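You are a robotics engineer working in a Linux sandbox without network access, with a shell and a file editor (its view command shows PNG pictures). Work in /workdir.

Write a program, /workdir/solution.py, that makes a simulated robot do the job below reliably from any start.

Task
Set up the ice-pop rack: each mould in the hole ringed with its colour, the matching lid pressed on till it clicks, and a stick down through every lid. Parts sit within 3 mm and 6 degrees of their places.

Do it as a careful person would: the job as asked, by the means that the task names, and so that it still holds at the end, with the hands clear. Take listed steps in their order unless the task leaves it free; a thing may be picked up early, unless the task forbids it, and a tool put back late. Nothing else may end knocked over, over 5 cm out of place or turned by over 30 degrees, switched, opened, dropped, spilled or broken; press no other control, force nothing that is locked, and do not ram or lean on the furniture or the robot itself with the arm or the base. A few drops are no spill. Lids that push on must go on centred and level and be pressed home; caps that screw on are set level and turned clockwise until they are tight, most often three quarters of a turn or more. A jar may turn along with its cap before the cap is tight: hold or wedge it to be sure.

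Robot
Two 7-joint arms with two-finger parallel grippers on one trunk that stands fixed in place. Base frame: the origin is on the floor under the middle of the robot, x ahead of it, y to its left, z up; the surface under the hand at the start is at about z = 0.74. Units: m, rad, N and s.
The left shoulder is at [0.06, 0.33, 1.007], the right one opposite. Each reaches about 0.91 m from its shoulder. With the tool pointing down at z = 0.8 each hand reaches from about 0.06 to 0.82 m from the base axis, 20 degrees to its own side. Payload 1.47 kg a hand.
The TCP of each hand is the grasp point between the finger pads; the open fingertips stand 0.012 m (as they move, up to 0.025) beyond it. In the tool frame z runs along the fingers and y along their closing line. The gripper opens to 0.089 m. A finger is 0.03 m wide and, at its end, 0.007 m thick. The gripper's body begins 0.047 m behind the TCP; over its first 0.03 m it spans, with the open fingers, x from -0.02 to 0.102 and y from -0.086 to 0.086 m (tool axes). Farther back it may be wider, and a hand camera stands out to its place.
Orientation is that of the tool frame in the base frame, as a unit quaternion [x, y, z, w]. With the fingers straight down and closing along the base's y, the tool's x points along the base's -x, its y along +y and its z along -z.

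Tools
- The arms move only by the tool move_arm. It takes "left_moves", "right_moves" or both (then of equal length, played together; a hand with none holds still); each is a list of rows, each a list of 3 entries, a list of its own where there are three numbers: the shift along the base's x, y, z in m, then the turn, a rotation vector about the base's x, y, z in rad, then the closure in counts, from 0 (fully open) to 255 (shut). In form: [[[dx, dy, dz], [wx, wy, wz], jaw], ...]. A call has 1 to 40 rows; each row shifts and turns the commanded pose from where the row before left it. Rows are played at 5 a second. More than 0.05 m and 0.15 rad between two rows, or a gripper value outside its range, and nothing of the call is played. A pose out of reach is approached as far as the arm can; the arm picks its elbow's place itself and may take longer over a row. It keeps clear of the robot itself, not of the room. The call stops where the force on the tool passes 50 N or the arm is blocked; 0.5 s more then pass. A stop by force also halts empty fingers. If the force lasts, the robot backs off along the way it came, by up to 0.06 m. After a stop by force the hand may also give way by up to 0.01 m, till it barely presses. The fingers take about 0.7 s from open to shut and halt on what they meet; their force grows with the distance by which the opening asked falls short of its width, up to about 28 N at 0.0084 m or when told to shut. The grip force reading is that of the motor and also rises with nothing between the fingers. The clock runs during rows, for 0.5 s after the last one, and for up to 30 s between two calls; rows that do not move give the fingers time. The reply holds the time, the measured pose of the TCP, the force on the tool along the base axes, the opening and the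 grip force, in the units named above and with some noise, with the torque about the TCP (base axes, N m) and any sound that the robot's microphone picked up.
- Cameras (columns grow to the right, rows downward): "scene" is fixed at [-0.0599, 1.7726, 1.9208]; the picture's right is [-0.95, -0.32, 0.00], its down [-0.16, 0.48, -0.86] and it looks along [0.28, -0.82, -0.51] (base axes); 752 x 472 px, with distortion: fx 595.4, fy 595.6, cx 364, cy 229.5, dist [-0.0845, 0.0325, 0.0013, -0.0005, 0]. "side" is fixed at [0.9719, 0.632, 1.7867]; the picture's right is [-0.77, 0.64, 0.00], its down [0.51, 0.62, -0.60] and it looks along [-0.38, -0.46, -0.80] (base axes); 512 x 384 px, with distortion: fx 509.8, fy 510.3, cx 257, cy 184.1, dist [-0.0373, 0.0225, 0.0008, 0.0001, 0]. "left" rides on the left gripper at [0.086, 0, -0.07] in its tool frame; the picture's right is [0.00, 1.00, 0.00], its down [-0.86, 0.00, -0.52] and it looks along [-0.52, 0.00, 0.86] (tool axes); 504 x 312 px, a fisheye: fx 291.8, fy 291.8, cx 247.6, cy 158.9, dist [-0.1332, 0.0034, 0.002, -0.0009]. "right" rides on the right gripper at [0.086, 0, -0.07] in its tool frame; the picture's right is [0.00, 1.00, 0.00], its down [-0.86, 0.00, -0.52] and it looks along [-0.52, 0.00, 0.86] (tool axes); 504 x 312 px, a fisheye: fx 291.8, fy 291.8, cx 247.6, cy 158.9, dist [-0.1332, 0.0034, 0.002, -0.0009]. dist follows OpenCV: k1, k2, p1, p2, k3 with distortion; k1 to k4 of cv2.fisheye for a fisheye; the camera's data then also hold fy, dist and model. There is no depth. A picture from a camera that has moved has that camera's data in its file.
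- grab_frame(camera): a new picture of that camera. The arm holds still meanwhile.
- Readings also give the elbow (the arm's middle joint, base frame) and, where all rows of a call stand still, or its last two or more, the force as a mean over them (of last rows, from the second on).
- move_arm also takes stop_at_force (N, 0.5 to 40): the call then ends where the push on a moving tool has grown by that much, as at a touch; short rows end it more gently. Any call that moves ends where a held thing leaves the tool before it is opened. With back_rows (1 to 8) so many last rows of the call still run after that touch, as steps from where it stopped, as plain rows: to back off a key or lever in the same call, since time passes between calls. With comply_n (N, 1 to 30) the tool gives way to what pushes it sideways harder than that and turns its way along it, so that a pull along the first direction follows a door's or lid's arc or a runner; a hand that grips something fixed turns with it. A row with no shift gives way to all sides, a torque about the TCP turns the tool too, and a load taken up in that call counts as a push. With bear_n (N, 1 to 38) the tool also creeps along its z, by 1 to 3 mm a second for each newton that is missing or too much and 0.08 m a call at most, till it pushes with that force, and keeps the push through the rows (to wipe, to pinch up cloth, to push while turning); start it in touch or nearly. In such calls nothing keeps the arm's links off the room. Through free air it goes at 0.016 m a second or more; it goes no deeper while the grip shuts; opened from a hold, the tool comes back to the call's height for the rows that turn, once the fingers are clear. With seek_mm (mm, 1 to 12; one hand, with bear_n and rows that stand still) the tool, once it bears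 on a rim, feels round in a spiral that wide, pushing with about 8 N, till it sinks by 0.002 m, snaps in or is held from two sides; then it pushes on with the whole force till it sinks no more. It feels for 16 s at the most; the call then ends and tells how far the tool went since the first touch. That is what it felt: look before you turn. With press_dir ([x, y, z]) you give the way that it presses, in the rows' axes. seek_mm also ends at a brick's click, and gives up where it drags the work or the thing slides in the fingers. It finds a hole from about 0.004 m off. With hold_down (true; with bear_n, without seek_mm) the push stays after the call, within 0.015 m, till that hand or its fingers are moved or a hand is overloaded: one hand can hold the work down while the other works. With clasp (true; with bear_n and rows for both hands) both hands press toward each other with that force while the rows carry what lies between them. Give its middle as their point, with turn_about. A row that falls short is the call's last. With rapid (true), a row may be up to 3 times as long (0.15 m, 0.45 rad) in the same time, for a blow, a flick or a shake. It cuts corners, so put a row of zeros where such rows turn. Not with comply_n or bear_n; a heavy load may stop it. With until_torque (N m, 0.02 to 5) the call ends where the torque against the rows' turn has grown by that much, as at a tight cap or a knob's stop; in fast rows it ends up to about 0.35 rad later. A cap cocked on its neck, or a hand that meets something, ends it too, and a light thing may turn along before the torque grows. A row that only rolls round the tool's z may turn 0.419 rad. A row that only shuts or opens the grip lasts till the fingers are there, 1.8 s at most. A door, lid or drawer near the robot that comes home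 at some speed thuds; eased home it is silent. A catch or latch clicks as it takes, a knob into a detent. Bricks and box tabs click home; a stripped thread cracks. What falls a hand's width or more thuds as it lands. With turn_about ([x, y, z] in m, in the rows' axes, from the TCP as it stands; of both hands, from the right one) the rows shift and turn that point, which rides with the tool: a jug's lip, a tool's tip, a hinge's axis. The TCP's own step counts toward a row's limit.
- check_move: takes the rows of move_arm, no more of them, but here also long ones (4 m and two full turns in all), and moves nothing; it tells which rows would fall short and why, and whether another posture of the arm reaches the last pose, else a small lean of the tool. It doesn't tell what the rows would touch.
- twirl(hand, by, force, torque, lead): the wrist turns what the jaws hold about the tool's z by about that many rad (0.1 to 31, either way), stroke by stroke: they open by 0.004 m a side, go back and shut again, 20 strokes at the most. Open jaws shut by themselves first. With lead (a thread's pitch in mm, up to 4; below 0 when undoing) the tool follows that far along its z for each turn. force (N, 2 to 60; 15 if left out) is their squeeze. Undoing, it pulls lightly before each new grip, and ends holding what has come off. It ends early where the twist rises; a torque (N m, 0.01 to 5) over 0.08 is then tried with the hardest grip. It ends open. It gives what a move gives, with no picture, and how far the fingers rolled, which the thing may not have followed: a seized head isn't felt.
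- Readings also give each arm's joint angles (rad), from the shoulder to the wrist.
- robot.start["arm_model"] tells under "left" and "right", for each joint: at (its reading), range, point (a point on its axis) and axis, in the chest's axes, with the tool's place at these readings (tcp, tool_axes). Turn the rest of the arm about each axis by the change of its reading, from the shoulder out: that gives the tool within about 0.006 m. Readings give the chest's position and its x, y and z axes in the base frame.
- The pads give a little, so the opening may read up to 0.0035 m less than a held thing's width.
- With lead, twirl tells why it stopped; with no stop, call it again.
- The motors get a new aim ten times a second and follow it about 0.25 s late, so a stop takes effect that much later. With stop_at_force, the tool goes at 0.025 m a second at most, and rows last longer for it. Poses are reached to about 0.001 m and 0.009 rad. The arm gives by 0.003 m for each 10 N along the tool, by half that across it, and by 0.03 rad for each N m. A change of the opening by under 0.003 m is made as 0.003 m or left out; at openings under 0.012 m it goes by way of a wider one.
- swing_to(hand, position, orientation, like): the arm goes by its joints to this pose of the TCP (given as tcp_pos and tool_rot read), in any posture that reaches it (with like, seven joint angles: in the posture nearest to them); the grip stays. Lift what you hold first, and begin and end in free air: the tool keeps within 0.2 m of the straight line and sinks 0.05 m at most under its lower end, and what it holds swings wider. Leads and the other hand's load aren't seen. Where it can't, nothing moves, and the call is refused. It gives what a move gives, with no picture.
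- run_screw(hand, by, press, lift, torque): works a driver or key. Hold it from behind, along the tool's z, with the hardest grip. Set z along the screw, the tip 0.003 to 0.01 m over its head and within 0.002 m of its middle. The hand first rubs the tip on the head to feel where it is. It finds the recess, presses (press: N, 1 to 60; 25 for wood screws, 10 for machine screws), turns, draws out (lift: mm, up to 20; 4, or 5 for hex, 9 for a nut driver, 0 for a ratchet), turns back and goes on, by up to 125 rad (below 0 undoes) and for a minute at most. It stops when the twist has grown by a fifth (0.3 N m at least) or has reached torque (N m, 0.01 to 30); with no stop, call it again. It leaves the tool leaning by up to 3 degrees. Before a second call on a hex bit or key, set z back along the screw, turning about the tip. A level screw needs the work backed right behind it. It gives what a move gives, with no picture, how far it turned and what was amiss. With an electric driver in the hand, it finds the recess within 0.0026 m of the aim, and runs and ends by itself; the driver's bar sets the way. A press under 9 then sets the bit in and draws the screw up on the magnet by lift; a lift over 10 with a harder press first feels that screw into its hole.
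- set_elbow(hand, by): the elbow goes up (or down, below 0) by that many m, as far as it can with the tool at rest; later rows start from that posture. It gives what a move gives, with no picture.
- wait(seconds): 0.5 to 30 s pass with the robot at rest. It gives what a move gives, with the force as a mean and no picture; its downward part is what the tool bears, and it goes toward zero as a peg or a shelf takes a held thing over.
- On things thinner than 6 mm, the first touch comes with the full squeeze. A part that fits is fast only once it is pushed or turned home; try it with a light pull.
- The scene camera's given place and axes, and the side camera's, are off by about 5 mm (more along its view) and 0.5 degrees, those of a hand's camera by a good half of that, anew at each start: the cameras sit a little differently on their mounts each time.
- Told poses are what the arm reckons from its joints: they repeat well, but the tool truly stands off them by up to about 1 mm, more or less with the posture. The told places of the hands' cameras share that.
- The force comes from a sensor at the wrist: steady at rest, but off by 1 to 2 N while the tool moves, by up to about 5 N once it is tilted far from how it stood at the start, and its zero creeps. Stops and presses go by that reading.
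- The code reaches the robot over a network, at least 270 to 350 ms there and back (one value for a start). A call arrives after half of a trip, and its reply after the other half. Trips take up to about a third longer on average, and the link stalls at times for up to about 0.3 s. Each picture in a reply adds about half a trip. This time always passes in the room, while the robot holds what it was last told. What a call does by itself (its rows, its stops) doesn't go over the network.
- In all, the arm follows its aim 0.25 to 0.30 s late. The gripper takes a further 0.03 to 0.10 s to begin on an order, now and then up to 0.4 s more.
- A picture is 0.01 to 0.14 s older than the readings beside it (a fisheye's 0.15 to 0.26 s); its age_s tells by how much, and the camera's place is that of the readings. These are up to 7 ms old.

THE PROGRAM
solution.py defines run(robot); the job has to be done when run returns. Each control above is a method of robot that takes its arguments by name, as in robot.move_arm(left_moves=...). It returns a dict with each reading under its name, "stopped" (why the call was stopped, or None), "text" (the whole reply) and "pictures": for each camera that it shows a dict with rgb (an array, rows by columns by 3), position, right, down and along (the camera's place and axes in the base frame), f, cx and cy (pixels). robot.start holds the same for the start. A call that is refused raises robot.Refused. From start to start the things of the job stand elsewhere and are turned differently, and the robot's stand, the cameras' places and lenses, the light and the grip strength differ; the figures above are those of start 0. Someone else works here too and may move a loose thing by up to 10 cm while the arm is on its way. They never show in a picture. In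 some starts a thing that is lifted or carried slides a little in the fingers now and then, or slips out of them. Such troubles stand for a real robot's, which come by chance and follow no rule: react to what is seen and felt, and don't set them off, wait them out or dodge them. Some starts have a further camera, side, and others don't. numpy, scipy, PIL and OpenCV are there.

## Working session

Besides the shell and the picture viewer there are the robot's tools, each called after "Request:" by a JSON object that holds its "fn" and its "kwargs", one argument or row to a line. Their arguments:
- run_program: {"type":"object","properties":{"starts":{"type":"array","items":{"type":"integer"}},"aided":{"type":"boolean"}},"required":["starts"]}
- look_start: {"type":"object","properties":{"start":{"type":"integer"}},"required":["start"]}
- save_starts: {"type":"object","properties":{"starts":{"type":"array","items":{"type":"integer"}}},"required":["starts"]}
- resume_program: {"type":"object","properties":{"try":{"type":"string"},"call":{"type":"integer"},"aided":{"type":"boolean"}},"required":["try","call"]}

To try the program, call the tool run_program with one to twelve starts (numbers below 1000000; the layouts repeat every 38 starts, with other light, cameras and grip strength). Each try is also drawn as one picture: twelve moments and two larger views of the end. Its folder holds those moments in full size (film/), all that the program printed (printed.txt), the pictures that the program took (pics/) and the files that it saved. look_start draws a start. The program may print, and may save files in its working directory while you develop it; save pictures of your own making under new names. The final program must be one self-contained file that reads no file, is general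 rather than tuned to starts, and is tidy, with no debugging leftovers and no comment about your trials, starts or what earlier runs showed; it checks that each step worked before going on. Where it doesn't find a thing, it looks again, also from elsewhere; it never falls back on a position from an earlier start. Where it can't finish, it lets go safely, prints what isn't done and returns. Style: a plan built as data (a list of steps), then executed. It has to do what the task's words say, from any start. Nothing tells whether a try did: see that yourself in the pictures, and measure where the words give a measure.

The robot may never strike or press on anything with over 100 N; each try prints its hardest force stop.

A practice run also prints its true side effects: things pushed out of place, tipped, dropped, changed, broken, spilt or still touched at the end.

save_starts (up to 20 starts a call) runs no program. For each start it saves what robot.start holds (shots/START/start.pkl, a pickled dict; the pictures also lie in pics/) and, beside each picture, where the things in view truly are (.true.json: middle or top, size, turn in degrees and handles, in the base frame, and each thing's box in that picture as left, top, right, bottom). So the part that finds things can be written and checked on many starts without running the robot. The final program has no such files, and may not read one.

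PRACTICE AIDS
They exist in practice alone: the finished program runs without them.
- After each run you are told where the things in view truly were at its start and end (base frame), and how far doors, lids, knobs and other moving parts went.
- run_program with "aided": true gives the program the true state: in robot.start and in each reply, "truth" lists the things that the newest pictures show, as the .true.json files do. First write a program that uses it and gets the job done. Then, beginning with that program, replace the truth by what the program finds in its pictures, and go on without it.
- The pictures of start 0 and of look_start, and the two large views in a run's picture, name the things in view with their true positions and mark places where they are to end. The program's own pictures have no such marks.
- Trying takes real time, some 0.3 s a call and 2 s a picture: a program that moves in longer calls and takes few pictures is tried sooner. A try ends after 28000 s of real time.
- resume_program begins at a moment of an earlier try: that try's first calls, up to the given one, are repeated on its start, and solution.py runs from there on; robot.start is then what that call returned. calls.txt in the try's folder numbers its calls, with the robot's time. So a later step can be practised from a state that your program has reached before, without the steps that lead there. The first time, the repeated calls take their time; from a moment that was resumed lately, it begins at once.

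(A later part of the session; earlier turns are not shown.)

```bash
cd /workdir && ls && wc -l src/* && cat src/00_head.py src/60_plan.py
```

```text
L.sh
__pycache__
build.sh
cam.py
dev.py
devtail.py
e.py
ed.py
ev.sh
fin.py
final.py
lib.py
mk.sh
o1.txt
o2.txt
old
pics
runs
shots
solution.py
src
start0
sum.sh
surv.py
t1.py
t10.py
t11.py
t12.py
t13.py
t14.py
t15.py
t16.py
t17.py
t18.py
t18b.py
t19.py
t2.py
t20.py
t21.py
t22.py
t23.py
t24.py
t24b.py
t25.py
t26.py
t27.py
t28.py
t29.py
t3.py
t30.py
t31.py
t32.py
t33.py
t34.py
t35.py
t36.py
t4.py
t5.py
t6.py
t7.py
t8.py
t9.py
truth.py
up.py
v
x.py
x_close.py
x_collect.py
x_edge.py
x_recover.py
x_skim.py
xlib.py
   26 src/00_head.py
  191 src/10_geom.py
  219 src/15_arm.py
  144 src/20_models.py
  121 src/30_view.py
  154 src/35_fit.py
  229 src/38_search.py
  188 src/50_scene.py
  280 src/60_plan.py
  453 src/70_job.py
 2005 total
"""Sets up the ice-pop rack: moulds into their holes, lids pressed on, a stick through every lid.

Everything is found with the two hand cameras, by fitting solid models of the parts to the pictures.
"""
import collections
import contextlib
import functools
import itertools

import cv2
import numpy as np
from scipy import ndimage
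from scipy.optimize import linear_sum_assignment
from scipy.spatial import ConvexHull
from scipy.spatial.distance import cdist
from scipy.spatial.transform import Rotation


class Setback(Exception):
    """A step did not go as meant; the scene has to be looked at again."""


class Stall(Setback):
    """An arm came to a halt short of its aim, without touching anything."""


# ----------------------------------------------------------------- choosing hand and grip

FINGER_HALF_WIDTH = 0.015
MAX_LEAN = np.radians(64)

# How a part may be laid down (lean and spin, as in RESTS). A lid on its edge would roll away, so it is turned over
# by letting it tip from a slant, so high that the hand's camera clears the table.
TIP_LEAN, TIP_HEIGHT = 64, 0.028
LAYINGS = {**RESTS, "lid": [(0, 0), (TIP_LEAN, 0), (180, 0)]}
SLANTS = {"stick": [(54, 90), (54, 0)]}
STOPOVER_COST, CRAMPED, IMPOSSIBLE = 3.0, 12.0, 1000.0


@functools.cache
def finger_points(opening):
    """Points on the outside of the fingers, in the tool frame."""
    half, tip = opening * 500, tip_length(opening) * 1000
    return np.vstack([box((-15, -7.5, 0, 7.5, 15), (-half - out, half + out), (tip - back,))
                      for out, back in ((0, 0), (7, 0), (14.5, 7), (0, 15), (15, 20), (0, 30), (17, 35))]) / 1000


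@functools.cache
def body_points(opening):
    """Points on the outside of the links, the palm, the camera and the wrist, in the tool frame."""
    half, tip = opening * 500, tip_length(opening) * 1000
    angles = np.linspace(0, 2 * np.pi, 12, endpoint=False)
    parts = [box((-20, 0, 20), np.linspace(-1, 1, 5) * (half + 30), (tip - 48,)),
             box((-22, 0, 22), np.linspace(-1, 1, 7) * min(half + 50, 86), (-47, -77)),
             box((45, 75, 102), (-30, 0, 30), (-47, -75, -100))]
    parts += [np.c_[52 * np.cos(angles), 60 * np.sin(angles), np.full(12, z)] for z in range(-80, -300, -40)]
    return np.vstack(parts) / 1000


def body_distance(points):
    """From points in the tool frame to the palm, the camera and the wrist; for things too thin for body_points."""
    x, y, z = np.moveaxis(points * 1000, -1, 0)
    solids = [(abs(x) - 22, abs(y) - 86, abs(z + 62) - 15), (abs(x - 62) - 40, abs(y) - 30, abs(z + 73) - 27),
              (np.hypot(x, y) - 56, z + 77)]
    return np.min([norm(np.maximum(np.stack(excess, -1), 0)) for excess in solids], axis=0) / 1000


def fingers_at(corner, tilt, opening):
    """The tilted tool, with the lower corner of its fingertips (their middle if level) at the given x and z."""
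    pose = tool_pose((0, 0, 0), 0, tilt)
    lowest = carry(pose, (np.sign(tilt) * FINGER_HALF_WIDTH, 0, tip_length(opening)))
    return shifted(pose, (np.sign(tilt) * corner[0], 0, corner[1]) - lowest)


class Grip:
    """A way to hold a part: the tool's pose in its frame, and the opening of the fingers on it and round it."""

    def __init__(self, frame, corner, tilt, width, gap, cost=0.0, skims=False):
        self.tool = frame @ fingers_at(corner, tilt, width)
        self.tilt, self.width, self.opening, self.cost, self.skims = tilt, width, width + 2 * gap, cost, skims


@functools.cache
def grips_for(kind):
    """Grips from either end, with the fingers tilted against the part's axis in steps.

    A lying stick is skimmed off its support with the corners of the fingertips, since their flat ends ride over it.
    """
    upright, crosswise, grips = np.eye(4), level(0, 0, 0, np.pi / 2), []
    from_below = upended(SHAPES[kind], upright)
    for tilt in np.radians(np.arange(-90, 91, 9)):
        past_axis = np.interp(abs(tilt), np.radians([11, 27, 45, 63, 72]), [-0.015, -0.006, -0.001, 0.006, 0.009])
        if kind == "mould":
            grips += [Grip(upright, (past_axis, 0.056), tilt, 0.0466, 0.008),
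                      Grip(from_below, (past_axis - 0.004 * np.sin(abs(tilt)), 0.052), tilt, 0.038, 0.01)]
        elif kind == "lid":
            grips += [Grip(upright, (past_axis, 0.002), tilt, 0.0535, 0.007),
                      Grip(from_below, (past_axis, 0.006), tilt, 0.0535, 0.007)]
        else:
            for frame, width, depth, cost in (upright, 0.002, 0.004, 0.0), (crosswise, 0.01, 0.0008, 1.0):
                grips += [Grip(frame, (past_axis, 0.092), tilt, width, (0.02 - width) / 2, cost)]
                for place in np.arange(0.105, 0.06, -0.01) if 0.7 < abs(tilt) < 1.5 else ():
                    corner = (depth, place) - 2 * FINGER_HALF_WIDTH * np.array([np.cos(tilt), np.sin(abs(tilt))])
                    grips += [Grip(frame, corner, tilt, width, (0.017 - width) / 2, cost + 3.0, skims=True)]
    if kind == "mould":
        end_to_end = rigid((np.pi / 2, 0, 0), SHAPES[kind].middle)
        grips += [Grip(end_to_end, (0, -0.005), 0.0, 0.074, 0.007, 8.0)]
    return grips


def lift_height(scene, part, pose):
    """How far the part, lying at the pose, has to rise to get clear of what stands round it."""
    ghost = Thing(part.kind, part.colour, pose)
    foot = np.r_[ghost.middle[:2], TABLE]
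    tops = [other.heights[1] for other in scene.things(part)
            if other.distance(foot) < 0.07 and not other.kind == part.kind == "stick"]
    return max([0.02] + [top - ghost.heights[0] for top in tops]) + 0.012


def way_up(scene, part):
    """The shifts that free a part: out from under the rack's plate, then up, along its axis if that stands steeply."""
    axis, out = part.pose[:3, 2], np.zeros(3)
    x, y, z = (carry(inverse(scene.rack.pose) @ part.pose, part.shape.corners) - SHAPES["crate"].middle).T
    under = (abs(x) < 0.12) & (abs(y) < 0.09)
    if under.any() and z.max() < RACK_HEIGHT / 2:
        out = np.sign(y.mean()) * (0.094 - abs(y[under]).min()) * scene.rack.pose[:3, 1] + 0.002 * UP
    way = axis / axis[2] if part.kind != "lid" and abs(axis[2]) > 0.8 else UP
    return out, out + way * lift_height(scene, part, part.pose)


def clearances(scene, part, points):
    """The distances from sets of points to each of the things round the part, and to anything foreign."""
    near = [other for other in scene.things(part) if other.distance(points.mean((0, 1))) < 0.32]
    return np.array([scene.room_at(points) - 0.004] + [other.distance(points) for other in near]).min(-1)


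def crowding(scene, arm, part, tools, fingers, bodies):
    """For each pose of the tool, a price for how near the hand and the wrist come to the table and to things on it."""
    points = np.einsum("nij,npj->npi", tools[:, :3, :3], np.hstack([fingers, bodies])) + tools[:, None, :3, 3]
    gaps = [*clearances(scene, part, points), points[:, fingers.shape[1]:, 2].min(1) - TABLE]
    posture = arm.posture(tools)
    forearm = np.linspace(posture.wrist, (posture.wrist + posture.elbow) / 2, 5, axis=1)
    for other in scene.things(part):
        if other.heights[1] > posture.wrist[:, 2].min() - 2 * WRIST_RADIUS:
            gaps.append(other.distance(forearm).min(1) - WRIST_RADIUS)
        if other.kind == "stick" and other.heights[1] > TABLE + 0.03:
            spine = carry(other.pose, np.outer(np.linspace(0, 0.114, 5), UP))
            gaps.append(body_distance((spine - tools[:, None, :3, 3]) @ tools[:, :3, :3]).min(1) - 0.004)
    gaps = np.array(gaps)
    return np.sum((np.maximum(0.012 - gaps, 0) / 0.005) ** 2 + 10 * np.maximum(0.001 - gaps, 0) / 0.001, axis=0)


def awkwardness(scene, arm, part, tools, openings, lift):
    """For each pose of the tool at the part, how cramped the hand and how strained the arm would be."""
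    fingers, bodies = (np.array([points(opening) for opening in openings]) for points in (finger_points, body_points))
    lowest = np.einsum("sgj,gpj->sgp", tools[..., 2, :3], fingers).min(-1) + tools[..., 2, 3]
    able = (tools[..., 2, 2] < -np.cos(MAX_LEAN)) & (abs(tools[..., 2, 1]) < 0.2) & (lowest > TABLE - 0.001)
    able[able] = arm.reaches(tools[able]) & arm.reaches(raised(tools[able], lift))
    costs = np.full(able.shape, IMPOSSIBLE)
    if not able.any():
        return costs
    tools, grips = tools[able], np.nonzero(able)[1]
    stretch, roll = arm.posture(tools)[:2]
    off_centre, lean, camera_low = abs(roll - np.pi), np.arccos(-tools[:, 2, 2].clip(-1, 1)), tools[:, 2, 0] < 0
    misses = sum((norm(tools[:, :3, 3] - miss[:3, 3]) < 0.02) & (dot(tools[:, :3, :3], miss[:3, :3]).sum(-1) > 2.9)
                 for miss in arm.misses)
    costs[able] = (crowding(scene, arm, part, tools, fingers[grips], bodies[grips])
                   + (lean / 0.64) ** 2 * (1 + camera_low) + 3.0 * misses
                   + (np.maximum(off_centre - 1.9, 0) / 0.5) ** 2 + 0.1 * off_centre
                   + (np.maximum(stretch - 0.62, 0) / 0.015) ** 2)
    return costs


def spun(pose, count):
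    """The pose at evenly spaced turns about its own z."""
    return [pose @ level(0, 0, 0, spin) for spin in np.arange(count) * 2 * np.pi / count]


class Stop:
    """A pose of a part, with how awkward it is there for each arm, spin of the part and grip.

    Its sequel is the stop at which the part comes to rest when it is let go.
    """

    def __init__(self, scene, part, pose, spin=0.0, colour=None, cost=0.0):
        self.part, self.pose, self.colour, self.arms, self.sequel = part, pose, colour, scene.arms, self
        if part.kind == "stick":
            self.twins = np.array(spun(pose, 2) + spun(upended(part.shape, pose), 2))
        else:
            self.twins = np.array(spun(pose @ level(0, 0, 0, spin), 24))
        grips, lift = grips_for(part.kind), lift_height(scene, part, pose)
        tools, openings = self.twins[:, None] @ np.array([grip.tool for grip in grips]), [g.opening for g in grips]
        self.costs = cost + np.array([awkwardness(scene, arm, part, tools, openings, lift) for arm in scene.arms])


class Route:
    """The least awkward carry between two stops; if aligned, the part ends at the stop's yaw or half a turn off."""

    def __init__(self, start, end, aligned=False):
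        grips = grips_for(start.part.kind)
        total = start.costs[:, :, None] + end.costs[:, None] + [grip.cost for grip in grips]
        if aligned:
            spins = np.arange(len(start.twins))
            total += IMPOSSIBLE * ((spins[:, None] - spins) % (len(spins) // 2) > 0)[..., None]
        self.side, taken, placed, self.choice = np.unravel_index(total.argmin(), total.shape)
        self.cost, self.part, self.arm, self.grip = total.min(), start.part, start.arms[self.side], grips[self.choice]
        self.hold = inverse(start.twins[taken] @ self.grip.tool) @ start.pose
        self.start, self.goal, self.colour = start.pose, end.twins[placed] @ self.grip.tool @ self.hold, end.colour

    def way_out(self, scene):
        """Where to lay the part down if it can't be brought to its place; a stick may be let go aslant."""
        stops = stopovers(scene, self.part, LAYINGS[self.part.kind] + SLANTS.get(self.part.kind, []))
        costs = np.array([stop.costs[self.side, :, self.choice] for stop in stops])
        if not stops or costs.min() >= IMPOSSIBLE:
            return self.start
        stop, placed = np.unravel_index(costs.argmin(), costs.shape)
        return stops[stop].twins[placed] @ self.grip.tool @ self.hold


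class Drag:
    """The least awkward way to draw a stick that lies on the table into the open, under the shut fingertips."""

    def __init__(self, scene, stick):
        self.part, self.cost = stick, IMPOSSIBLE
        shifts = np.array([carry(level(0, 0, 0, yaw), (length, 0, 0))
                           for yaw in np.radians(np.arange(0, 360, 15)) for length in (0.04, 0.07, 0.1, 0.13)])
        body = carry(stick.pose, stick.shape.points)
        room = np.array([clearances(scene, stick, body + share * shifts[:, None]).min(0)
                         for share in np.linspace(0, 1, 9)])
        merit = np.minimum(room[-1], 0.065) - 0.1 * norm(shifts) - (room.min(0) < np.minimum(room[0], 0.005) - 0.001)
        if merit.max() < max(room[0, 0], 0.025):
            return
        self.shift = shifts[merit.argmax()]
        spots = [level(*carry(stick.pose, along * UP)[:2], stick.heights[1]) for along in np.linspace(0.007, 0.107, 5)]
        tips = [fingers_at((0, 0), tilt, SHUT) for tilt in (0.0, -0.25, 0.25, -0.5, 0.5)]
        tools = np.array([turned for spot in spots for turned in spun(spot, 24)])[:, None] @ np.array(tips)
        for arm in scene.arms:
            costs = 40 * norm(tools[..., :2, 3] - stick.middle[:2]) + np.max([
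                awkwardness(scene, arm, stick, shifted(tools, share * self.shift), [SHUT] * len(tips), 0.08)
                for share in (0, 0.5, 1)], axis=0)
            if costs.min() < self.cost:
                self.cost, self.arm, self.tool = costs.min(), arm, tools.reshape(-1, 4, 4)[costs.argmin()]


def stopovers(scene, part, rests):
    """Ways to lay the part down at the places with most room that both arms reach."""
    points = table_grid(CELL).reshape(-1, 3)
    points = points[points[:, 0] > 0.35]
    space = np.min([scene.room_at(points)] + [other.distance(points) for other in scene.things(part)], axis=0)
    farther = np.max([norm((points - arm.shoulder)[:, :2]) for arm in scene.arms], axis=0)
    merit = 3 * np.minimum(space, 0.1) - 0.5 * np.maximum(farther, 0.65) - 0.2 * abs(points[:, 0] - 0.48)
    merit[space < part.shape.radius + 0.008] = -np.inf
    stops = []
    while merit.max() > -np.inf and len(stops) < 60:
        spot = points[merit.argmax()]
        merit[norm(points - spot) < 0.09] = -np.inf
        upright = len(stops)
        for lean, spin in rests:
            for yaw in np.radians(np.arange(0, 360, 40)) if lean % 180 else [0.0]:
                pose = level(*spot[:2], TIP_HEIGHT * (lean == TIP_LEAN), yaw) @ rest_pose(part.kind, lean, spin)
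                stops.append(Stop(scene, part, pose, cost=lean_of(pose)))
                if lean == TIP_LEAN:
                    stops[-1].sequel = stops[upright]
    return stops


def plan_carry(scene, part, colours):
    """The next carry on the easiest way, direct or by stopovers, to the part's place in one of the holes."""
    spin = np.arctan2(part.pose[2, 1], part.pose[2, 0]) if abs(part.pose[2, 2]) < 0.99 else 0.0
    if part.kind == "stick":
        part.pose = part.pose @ level(0, 0, 0, wrap(spin, np.pi / 2))
    start = Stop(scene, part, part.pose, spin)
    ends = [Stop(scene, part, raised(scene.place_of(part.kind, colour), short), spin, colour, 100 * short)
            for colour in colours for short in ((0, 0.012) if part.kind == "stick" else (0,))]
    best = min((Route(start, end, part.kind == "lid") for end in ends), key=lambda route: route.cost)
    total = best.cost
    stops = stopovers(scene, part, LAYINGS[part.kind]) if total > 2 * STOPOVER_COST else []
    if stops:
        to_go = np.array([min(Route(stop.sequel, end).cost for end in ends) for stop in stops]) + STOPOVER_COST
        between = np.array([[Route(a.sequel, b).cost for b in stops] for a in stops]) + STOPOVER_COST
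        for _ in range(2):
            to_go = np.minimum(to_go, (between + to_go).min(1))
        for stop, rest in zip(stops, to_go):
            route = Route(start, stop)
            if route.cost + rest < total:
                best, total = route, route.cost + rest
    if total > CRAMPED and part.kind == "stick" and part.heights[1] < TABLE + 0.015:
        drag = Drag(scene, part)
        if drag.cost + CRAMPED < min(best.cost, IMPOSSIBLE):
            return drag
    if total >= IMPOSSIBLE:
        part.lose()
        raise Setback(f"no hand can bring the {part} to its place")
    return best


def choose_stick(scene, sticks, colours, colour):
    """The stick for the lid of that colour when all are shared out, with the easiest ones taken first."""
    starts = [Stop(scene, stick, stick.pose) for stick in sticks]
    ends = [Stop(scene, sticks[0], scene.place_of("stick", other)) for other in colours]
    costs = np.array([[Route(start, end).cost for start in starts] for end in ends])
    row = colours.index(colour)
    costs[row] *= 2
    return sticks[dict(zip(*linear_sum_assignment(costs))).get(row, costs[row].argmin())]
```

```bash
cd /workdir && cat src/70_job.py
```

```text
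# ----------------------------------------------------------------- moving about and looking

# Where the left hand looks from (x, y, yaw in degrees); the right hand mirrors it.
LOOKOUTS = [(0.58, 0.17, 35), (0.56, 0.15, 125), (0.58, 0.15, 215), (0.54, 0.17, 295)]
FURTHER_LOOKOUTS = [(0.5, 0.42, 90), (0.62, 0.45, 190), (0.42, 0.2, 240), (0.68, 0.3, 315)]
CLEAR_HEIGHT = TABLE + 0.145


def close_up(point, yaw):
    return tool_pose((*point[:2], CLEAR_HEIGHT + 0.04), yaw) @ rigid(shift=(0.04, 0, 0))


class Crew:
    """The two arms, of which one works over the table while the other waits at its side."""

    def __init__(self, robot):
        self.scene = Scene(robot)
        self.first_views = [View(robot.start["pictures"][arm.side], arm) for arm in self.scene.arms]

    def kept_clear(self, arm, pose):
        """The pose, drawn toward the shoulder till the hand can turn there without touching anything tall."""
        for _ in range(8):
            if pose[0, 3] > 0.6 and self.scene.room_at(pose[:3, 3]) < 0.13:
                pose = shifted(pose, 0.02 * unit((arm.shoulder - pose[:3, 3]) * (1, 1, 0)))
        return pose

    def travel(self, arm, target, jaw=None, cramped=False):
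        """Goes up, across above everything on the table, and down to the target; by touch if it is cramped there."""
        points = np.vstack([finger_points(SHUT), body_points(OPEN)])
        if arm.load:
            points = np.vstack([points, carry(arm.hold, arm.load.shape.corners)])
        hang = max(-(points @ pose[2, :3]).min() for pose in (arm.pose, target))
        ends = [raised(pose, max(0, CLEAR_HEIGHT + max(hang, 0.04) - pose[2, 3])) for pose in (arm.pose, target)]
        arm.parked = False
        if jaw is not None:
            arm.go(ends[0])
            arm.jaw = jaw
        way = [ends[0], self.kept_clear(arm, ends[0]), self.kept_clear(arm, ends[1]), ends[1]]
        with contextlib.suppress(Stall):
            arm.go(*way)
        if abs(arm.joints[0]) > MAX_SHOULDER_TURN and arm.other.parked:
            arm.unwind(target[:3, 3])
        arm.raise_elbow()
        arm.go(*way[2:])
        arm.descend(target, cramped)

    def park(self, arm):
        if not arm.parked:
            point = np.array([0.38, 0.52 * arm.sign, HIGH])
            self.travel(arm, tool_pose(point, arm.bearing(point) + np.clip(arm.roll, 1.6, 4.7)))
            arm.parked = True

    def post_watch(self, arm):
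        """Brings the other hand to where it sees the held part from the side, as squarely as it can."""
        other, places = arm.other, []
        for azimuth, askance in itertools.product(np.radians(np.arange(30, 181, 15)) * other.sign, (0, -0.6, 0.6)):
            side = np.array([np.cos(azimuth), np.sin(azimuth), 0.0])
            pose = tool_pose((0, 0, 0), azimuth + np.pi + askance, 0.5)
            pose = shifted(pose, arm.load.middle + 0.31 * side + 0.17 * UP - carry(pose, other.mount[:3, 3]))
            hands = carry(pose, body_points(OPEN)), carry(arm.pose, body_points(arm.opening))
            if other.reaches(pose) and self.scene.room_at(hands[0]).min() > 0.03 and cdist(*hands).min() > 0.07:
                places.append((abs(side @ arm.pose[:3, 1]) + 0.4 * abs(side[1]) - 0.1 * abs(askance), pose))
        for _, pose in sorted(places, key=lambda place: -place[0]):
            if other.can_go(pose):
                with contextlib.suppress(Setback):
                    self.travel(other, pose, OPEN)
                return

    def look_from(self, arm, poses):
        """Views from poses that are given in the order of their yaw."""
        self.park(arm.other)
        views = []
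        for pose in sorted(poses, key=lambda pose: arm.posture(pose).roll, reverse=bool(arm.roll > np.pi)):
            with contextlib.suppress(Stall):
                self.travel(arm, arm.drawn_in(self.kept_clear(arm, pose)), OPEN)
            views.append(self.scene.look(arm))
        return views

    def look_round(self, lookouts):
        return [view for arm in sorted(self.scene.arms, key=lambda arm: arm.parked) for view in self.look_from(
            arm, [tool_pose((x, y * arm.sign, HIGH), np.radians(yaw * arm.sign)) for x, y, yaw in lookouts])]

    def nearer_arm(self, point):
        return min(self.scene.arms, key=lambda arm: norm(point - arm.shoulder) + 0.05 * arm.parked)

    def look_at(self, point):
        """Close views of the point from three sides."""
        arm = self.nearer_arm(point)
        return self.look_from(arm, [close_up(point, arm.bearing(point) + roll) for roll in np.radians([70, 180, 290])])

    def look_into(self, place):
        """A close view of a place in the rack from a new side, aslant so that a stick shows its face and its lean."""
        arm = self.nearer_arm(place[:3, 3])
        poses = np.array([close_up(place[:3, 3], yaw_of(place) + yaw) for yaw in np.radians([45, 135, 225, 315])])
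        stretch, roll = arm.posture(poses)[:2]
        effort = 40 * np.maximum(stretch, MAX_STRETCH) + abs(roll - arm.roll) + 9 * (abs(roll - np.pi) > 2.4)
        effort += [9 * arm.is_at(arm.drawn_in(self.kept_clear(arm, pose)), 0.005) for pose in poses]
        return self.look_from(arm, [poses[effort.argmin()]])

    def confirm(self, part, colour, views=()):
        """Checks that the part sits in that hole, if need be from close by; if it does not, it counts as lost."""
        scene = self.scene
        place = scene.place_of(part.kind, colour)
        if views and scene.sits(part, colour, views) or scene.sits(part, colour, self.look_into(place)):
            scene.seated[part] = colour
        else:
            scene.seated.pop(part, None)
            part.lose()
        return part in scene.seated

    def inspect(self, colour):
        """Checks from close by that what went last into that hole is still in place."""
        part = self.scene.topmost().get(colour)
        if part:
            self.confirm(part, colour)

    def hunt(self, part, views):
        """Looks for a part however it may lie, first where it was lost, and checks each find from close by."""
        scene, spot = self.scene, part.lost_at
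        for colour in scene.open_lids() if part.kind == "stick" and spot is not None else ():
            near = norm((scene.lids[colour].middle - spot)[:2]) < 0.07
            if near and self.confirm(part, colour) and self.confirm(part, colour):
                return
        decoys, fits = [], [(PLAUSIBLE, None)]
        for _ in range(4):
            if spot is None:
                _, part.pose = search(scene.clues(views, part, decoys), part, anyhow=True, near=part.lost_at)
                if part.pose is None:
                    break
                spot = part.middle
                decoys.append(Thing(part.kind, part.colour, part.pose))
            close = scene.clues(self.look_at(spot), part)
            _, part.pose = search(close, part, anyhow=True, near=spot, elsewhere=0.0)
            if part.pose is not None:
                fits.append(polish(close, part))
                decoys.append(Thing(part.kind, part.colour, fits[-1][1]))
                if fits[-1][0] > BEYOND_DOUBT:
                    break
            views, spot = views + close.views, None
        part.pose = max(fits, key=lambda fit: fit[0])[1]

    def survey(self):
        """Brings the scene up to date, going to further places while something is missing."""
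        scene, views, self.first_views = self.scene, self.first_views, []
        for lookouts in LOOKOUTS, FURTHER_LOOKOUTS:
            views += self.look_round(lookouts)
            if scene.rack.pose is None:
                scene.first_sight(views)
            elif lookouts is LOOKOUTS:
                scene.take_stock(views)
            for part in scene.parts:
                if part.pose is None and scene.rack.pose is not None:
                    self.hunt(part, views)
            for colour, part in scene.topmost().items():
                if part.kind != "stick" and not scene.covered(part) and not self.confirm(part, colour, views):
                    self.hunt(part, views)
            if all(part.pose is not None for part in scene.parts):
                break
        if scene.rack.pose is None:
            raise Setback("the rack is nowhere to be seen")
        scene.map_room(views)


# ----------------------------------------------------------------- handling

HOVER, LAST_LOOK, AIM_HEIGHT = 0.075, 0.03, 0.013
ENTRY = {"mould": 0.05, "lid": 0.01, "stick": 0.081}
LID_TOP, PRESS_OPENING = 0.012, 0.041
SLIDES = list(itertools.product((0, -1, 1, -2, 2), (0, -2, 2)))
ATTEMPTS = 7


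def held_spread(arm, scale):
    """The ways that a part can sit differently between the pads; the scale widens those in which it can slide."""
    part, none = arm.load, np.zeros(3)
    closing, axis = arm.pose[:3, 1], part.pose[:3, 2]
    across = np.cross(closing, axis)
    lever = part.middle - carry(arm.pose, (0, 0, 0.015))
    turns = [0.01 * scale * closing, 0.006 * across, (0.04 if part.kind == "lid" else 0.005) * axis]
    shifts = [0.0003 * scale * axis, (0.0006 + 0.0002 * scale) * across, 0.0005 * closing]
    return np.array([np.r_[turn, np.cross(turn, lever)] for turn in turns] + [np.r_[none, s] for s in shifts]).T


class Job(Crew):
    def __init__(self, robot):
        super().__init__(robot)
        self.fresh, self.silent_lids = False, []

    def locate(self, arm, part):
        """Checks in a new picture that the part and its neighbours are where they were, and fits it anew."""
        scene, view, expected = self.scene, self.scene.look(arm), part.pose
        stand = scene.stand_of(part) if part.kind == "stick" else None
        if not (scene.track(stand, [view]) if stand else refine([view], part, scene.things(), any_spin=True) > FOUND / 2):
            part.lose()
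            raise Setback(f"the {part} is not where it was")
        if part.apart(expected) > 0.015:
            raise Setback(f"the {part} lies otherwise than it seemed")
        moved = None if self.fresh else scene.moved_part(view)
        if moved:
            raise Setback(f"the {moved} is not where it was")

    def follow(self, part):
        """Looks where a part has got to that was drawn along or tipped over."""
        part.lose()
        self.hunt(part, [])
        if part.pose is None:
            raise Setback(f"the {part} is not where it was left")

    def drag(self, plan):
        """Draws a lying stick away from what hems it in."""
        arm, stick = plan.arm, plan.part
        to_tool = inverse(stick.pose) @ plan.tool
        self.park(arm.other)
        arm.misses.append(plan.tool)
        self.travel(arm, raised(plan.tool, HOVER), SHUT, plan.cost > CRAMPED)
        self.locate(arm, stick)
        arm.feel(raised(stick.pose @ to_tool, 0.006), 3.0)
        arm.feel(raised(stick.pose @ to_tool, -0.006), 3.0, 0.002)
        arm.play(arm.path([shifted(arm.pose, plan.shift)], 0.005), bear_n=5, press_dir=[0, 0, -1])
        arm.go(raised(arm.pose, HOVER), stride=0.025)
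        stick.pose = shifted(stick.pose, plan.shift)
        self.follow(stick)

    def pick(self, route):
        arm, part, grip = route.arm, route.part, route.grip
        to_tool = inverse(route.hold)
        self.park(arm.other)
        arm.misses.append(part.pose @ to_tool)
        self.travel(arm, raised(part.pose @ to_tool, HOVER), grip.opening, route.cost > CRAMPED)
        self.locate(arm, part)
        arm.descend(raised(part.pose @ to_tool, LAST_LOOK), route.cost > CRAMPED)
        self.locate(arm, part)
        if grip.skims:
            arm.feel(raised(part.pose @ to_tool, 0.005), 3.0)
            left = arm.feel(raised(part.pose @ to_tool, -0.008), 2.0, 0.001) - 0.008
        else:
            left = arm.feel(part.pose @ to_tool, 4.0, 0.006)
        if left > 0.004:
            raise Setback(f"the fingers met something on their way to the {part}")
        arm.set_jaw(max(grip.width - 0.003, SHUT) if grip.skims else SHUT)
        if abs(arm.opening - grip.width) > 0.0035 or arm.opening < arm.jaw + 0.0008:
            raise Setback(f"the fingers did not close on the {part}")
        astray = np.eye(4) if grip.skims and left > -0.005 else inverse(arm.pose) @ part.pose @ to_tool
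        arm.hold = rigid(turn_of(astray) * (0, 1, 0), astray[:3, 3] * (1, 0, 1)) @ route.hold
        route.start, arm.load, arm.grasp = part.pose, part, arm.opening
        arm.go(*(shifted(arm.pose, shift) for shift in way_up(self.scene, part) if shift.any()), stride=0.02)
        arm.jaw = SHUT
        arm.misses.pop()

    def check_load(self, arm, views):
        """Finds how the part sits in the fingers now; a slide has to show clearly, and a stick's from the side."""
        part, others, expected, middle = arm.load, self.scene.things(), arm.load.pose, arm.load.middle
        wide = held_spread(arm, 10)
        adjust(views, {part: held_spread(arm, 1)}, others)
        fits = [(edge_support(views, part, others) + 0.04, part.pose)]
        for turn, shift in SLIDES if part.kind != "stick" or len(views) > 1 else ():
            part.pose = twisted(expected, turn * wide[:, 0] + shift * wide[:, 3], middle)
            snap(views[-1:], part, others, wide * (0.3, 1, 1, 1, 1, 1), reach=24)
            snap(views[-1:], part, others, held_spread(arm, 4))
            adjust(views, {part: held_spread(arm, 4)}, others)
            if part.apart(expected) > 0.002:
                fits.append((edge_support(views, part, others) - 4 * part.apart(expected), part.pose))
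        part.pose = max(fits, key=lambda fit: fit[0])[1]
        arm.hold = inverse(arm.pose) @ part.pose

    def aim(self, arm, in_rack):
        """Brings the held part just above its place, going by pictures of both; gives the tool's pose at that place."""
        part = arm.load
        for _ in range(4):
            before = part.pose
            self.check_load(arm, self.scene.rack_views(arm))
            target = self.scene.rack.pose @ in_rack @ inverse(arm.hold)
            arm.go(raised(target, ENTRY[part.kind] + AIM_HEIGHT), stride=0.015)
            if part.apart(before) < 0.003:
                break
        return target

    def lower_mould(self, arm, target):
        arm.settle(raised(target, ENTRY["mould"] + 0.005))
        return arm.feel(raised(target, 0.0005), 4.0) < 0.012

    def lower_lid(self, arm, target):
        arm.settle(raised(target, ENTRY["lid"] + 0.002))
        if arm.feel(target, 3.0, 0.002) > 0.0045:
            arm.seek()
        return arm.pose[2, 3] - target[2, 3] < 0.0045 and norm((target - arm.pose)[:2, 3]) < 0.005

    def lower_stick(self, arm, target):
        arm.settle(raised(target, ENTRY["stick"] + 0.004))
        return arm.feel(raised(target, 0.001), 2.5, 0.004) < 0.012

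    def press_home(self, arm, lid, tilt):
        """Presses on the lid's ring with both fingertips, harder and harder, till it clicks; upright if it can."""
        seat = level(*self.scene.place_of("lid", lid.colour)[:3, 3], yaw_of(arm.pose @ rigid((0, tilt - np.pi, 0))))
        poses = [seat @ fingers_at((0, LID_TOP), share * tilt, PRESS_OPENING) for share in (0, 0.5, 1)]
        on_top = next((pose for pose in poses if arm.reaches(raised(pose, HOVER))), poses[-1])
        arm.go(raised(on_top, 0.012), stride=0.025)
        arm.set_jaw(PRESS_OPENING)
        arm.feel(raised(on_top, -0.004), 3.0, 0.003)
        for force in 18, 30, 40:
            if not arm.clicked:
                arm.feel(raised(arm.pose, -0.025), force, 0.001)

    def let_go(self, arm, opening):
        arm.load = None
        arm.set_jaw(opening)

    def put(self, route):
        """Brings the held part into the rack, lets go of it and checks that it sits."""
        scene, arm, part = self.scene, route.arm, route.part
        lower = {"mould": self.lower_mould, "lid": self.lower_lid, "stick": self.lower_stick}[part.kind]
        in_rack, arm.heard = inverse(scene.rack.pose) @ route.goal, ""
        arm.misses.append(route.goal @ inverse(arm.hold))
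        self.travel(arm, raised(route.goal @ inverse(arm.hold), ENTRY[part.kind] + AIM_HEIGHT))
        for _ in range(3):
            if part.kind == "stick":
                self.post_watch(arm)
            target = self.aim(arm, in_rack)
            self.park(arm.other)
            if lower(arm, target):
                break
            arm.go(raised(target, ENTRY[part.kind] + AIM_HEIGHT), stride=0.025)
        else:
            raise Setback(f"the {part} does not go into its place")
        self.let_go(arm, route.grip.opening)
        if part.kind == "lid" and not arm.clicked:
            self.press_home(arm, part, route.grip.tilt)
        arm.go(raised(arm.pose, HOVER), stride=0.025)
        if part.kind == "lid" and not arm.clicked:
            self.silent_lids.append(part)
            if self.silent_lids.count(part) < 3:
                raise Setback(f"the {part} did not click")
        elif part in self.silent_lids:
            self.silent_lids = [lid for lid in self.silent_lids if lid is not part]
        if not self.confirm(part, route.colour, () if part.kind == "stick" else scene.rack_views(arm)):
            raise Setback(f"the {part} does not sit at its place")
        arm.misses.pop()

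    def set_down(self, route, pose):
        """Lowers the held part to the pose on or just over the table, and lets go of it there."""
        arm, part = route.arm, route.part
        height = max(lift_height(self.scene, part, pose), 0.05)
        self.park(arm.other)
        self.travel(arm, raised(pose @ inverse(arm.hold), height))
        self.check_load(arm, [self.scene.look(arm)])
        target = pose @ inverse(arm.hold)
        arm.settle(raised(target, height))
        early = arm.feel(raised(target, 0.004), 3.0) > 0.006
        if not early:
            arm.feel(raised(target, -0.003), 2.5, 0.002)
        self.let_go(arm, route.grip.opening)
        part.pose = pose
        arm.go(raised(arm.pose, HOVER), stride=0.025)
        if early:
            part.lose()
            raise Setback(f"the {part} sat askew in the fingers")
        if part.heights[0] > TABLE + TIP_HEIGHT / 2:
            self.follow(part)

    def next_plan(self, kind, colour):
        scene = self.scene
        if kind != "stick":
            part = (scene.moulds if kind == "mould" else scene.lids)[colour]
            return plan_carry(scene, part, [colour]) if part.pose is not None else None
        colours = scene.open_lids()
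        sticks = [stick for stick in scene.sticks if stick.pose is not None and stick not in scene.seated]
        strays = [stick for stick in sticks if not scene.stand_of(stick) and stick.tries < ATTEMPTS]
        if strays:
            return plan_carry(scene, strays[0], colours)
        return plan_carry(scene, choose_stick(scene, sticks, colours, colour), [colour]) if sticks else None

    def carry_out(self, plan):
        if isinstance(plan, Drag):
            self.drag(plan)
            return
        self.pick(plan)
        if plan.colour:
            self.put(plan)
        else:
            self.set_down(plan, plan.goal)

    def release(self, arm, opening=SHUT):
        """Lowers what the hand still holds till it touches, and opens the fingers a little."""
        with contextlib.suppress(Setback):
            if arm.load:
                arm.feel(raised(arm.pose, TABLE - 0.003 - arm.load.heights[0]))
                arm.load.lose()
        self.let_go(arm, np.clip(arm.opening + 0.012, opening, OPEN))

    def recover(self, plan):
        """Lays down what is still held, draws the hand up and looks at everything again."""
        if plan:
            plan.part.tries += 1
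        if isinstance(plan, Route):
            for pose in (plan.way_out(self.scene), plan.start) if plan.arm.load else ():
                with contextlib.suppress(Setback):
                    if plan.arm.load:
                        self.set_down(plan, pose)
            self.release(plan.arm, plan.grip.opening)
        self.survey()
        self.fresh = True

    def fit(self, kind, colour):
        """Works on one step of the plan till it is done, or has gone wrong too often."""
        scene, setbacks = self.scene, 0
        below = {"lid": "mould", "stick": "lid"}.get(kind)
        for _ in range(3 * ATTEMPTS):
            if scene.has(kind, colour) or below and not scene.has(below, colour) or setbacks == ATTEMPTS:
                return
            plan = None
            try:
                plan = self.next_plan(kind, colour)
                if plan is None:
                    return
                self.carry_out(plan)
                self.fresh = False
            except Setback as why:
                print(f"{colour} {kind}: {why}; looking again")
                setbacks += 1
                self.recover(plan)

    def stand_down(self):
        """Leaves nothing in the hands, and the hands clear of the table."""
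        for arm in self.scene.arms:
            with contextlib.suppress(Setback):
                if arm.load:
                    self.release(arm)
                self.park(arm)


# ----------------------------------------------------------------- the plan

ROUNDS = 3
PLACINGS = [(kind, colour) for kind in ("mould", "lid", "stick") for colour in HOLES]
PLAN = [("survey",), *(("fit", kind, colour) for kind, colour in PLACINGS), *(("inspect", colour) for colour in HOLES)]


def run(robot):
    job = Job(robot)
    for _ in range(ROUNDS):
        try:
            for name, *arguments in PLAN:
                getattr(job, name)(*arguments)
        except Setback as why:
            print(f"interrupted: {why}")
        job.stand_down()
        undone = [placing for placing in PLACINGS if not job.scene.has(*placing)]
        if not undone:
            break
    for kind, colour in undone:
        print(f"not done: the {kind} for the {colour} hole is not in place")
    for lid in set(job.silent_lids):
        print(f"not sure: no click was heard from the {lid}")
```

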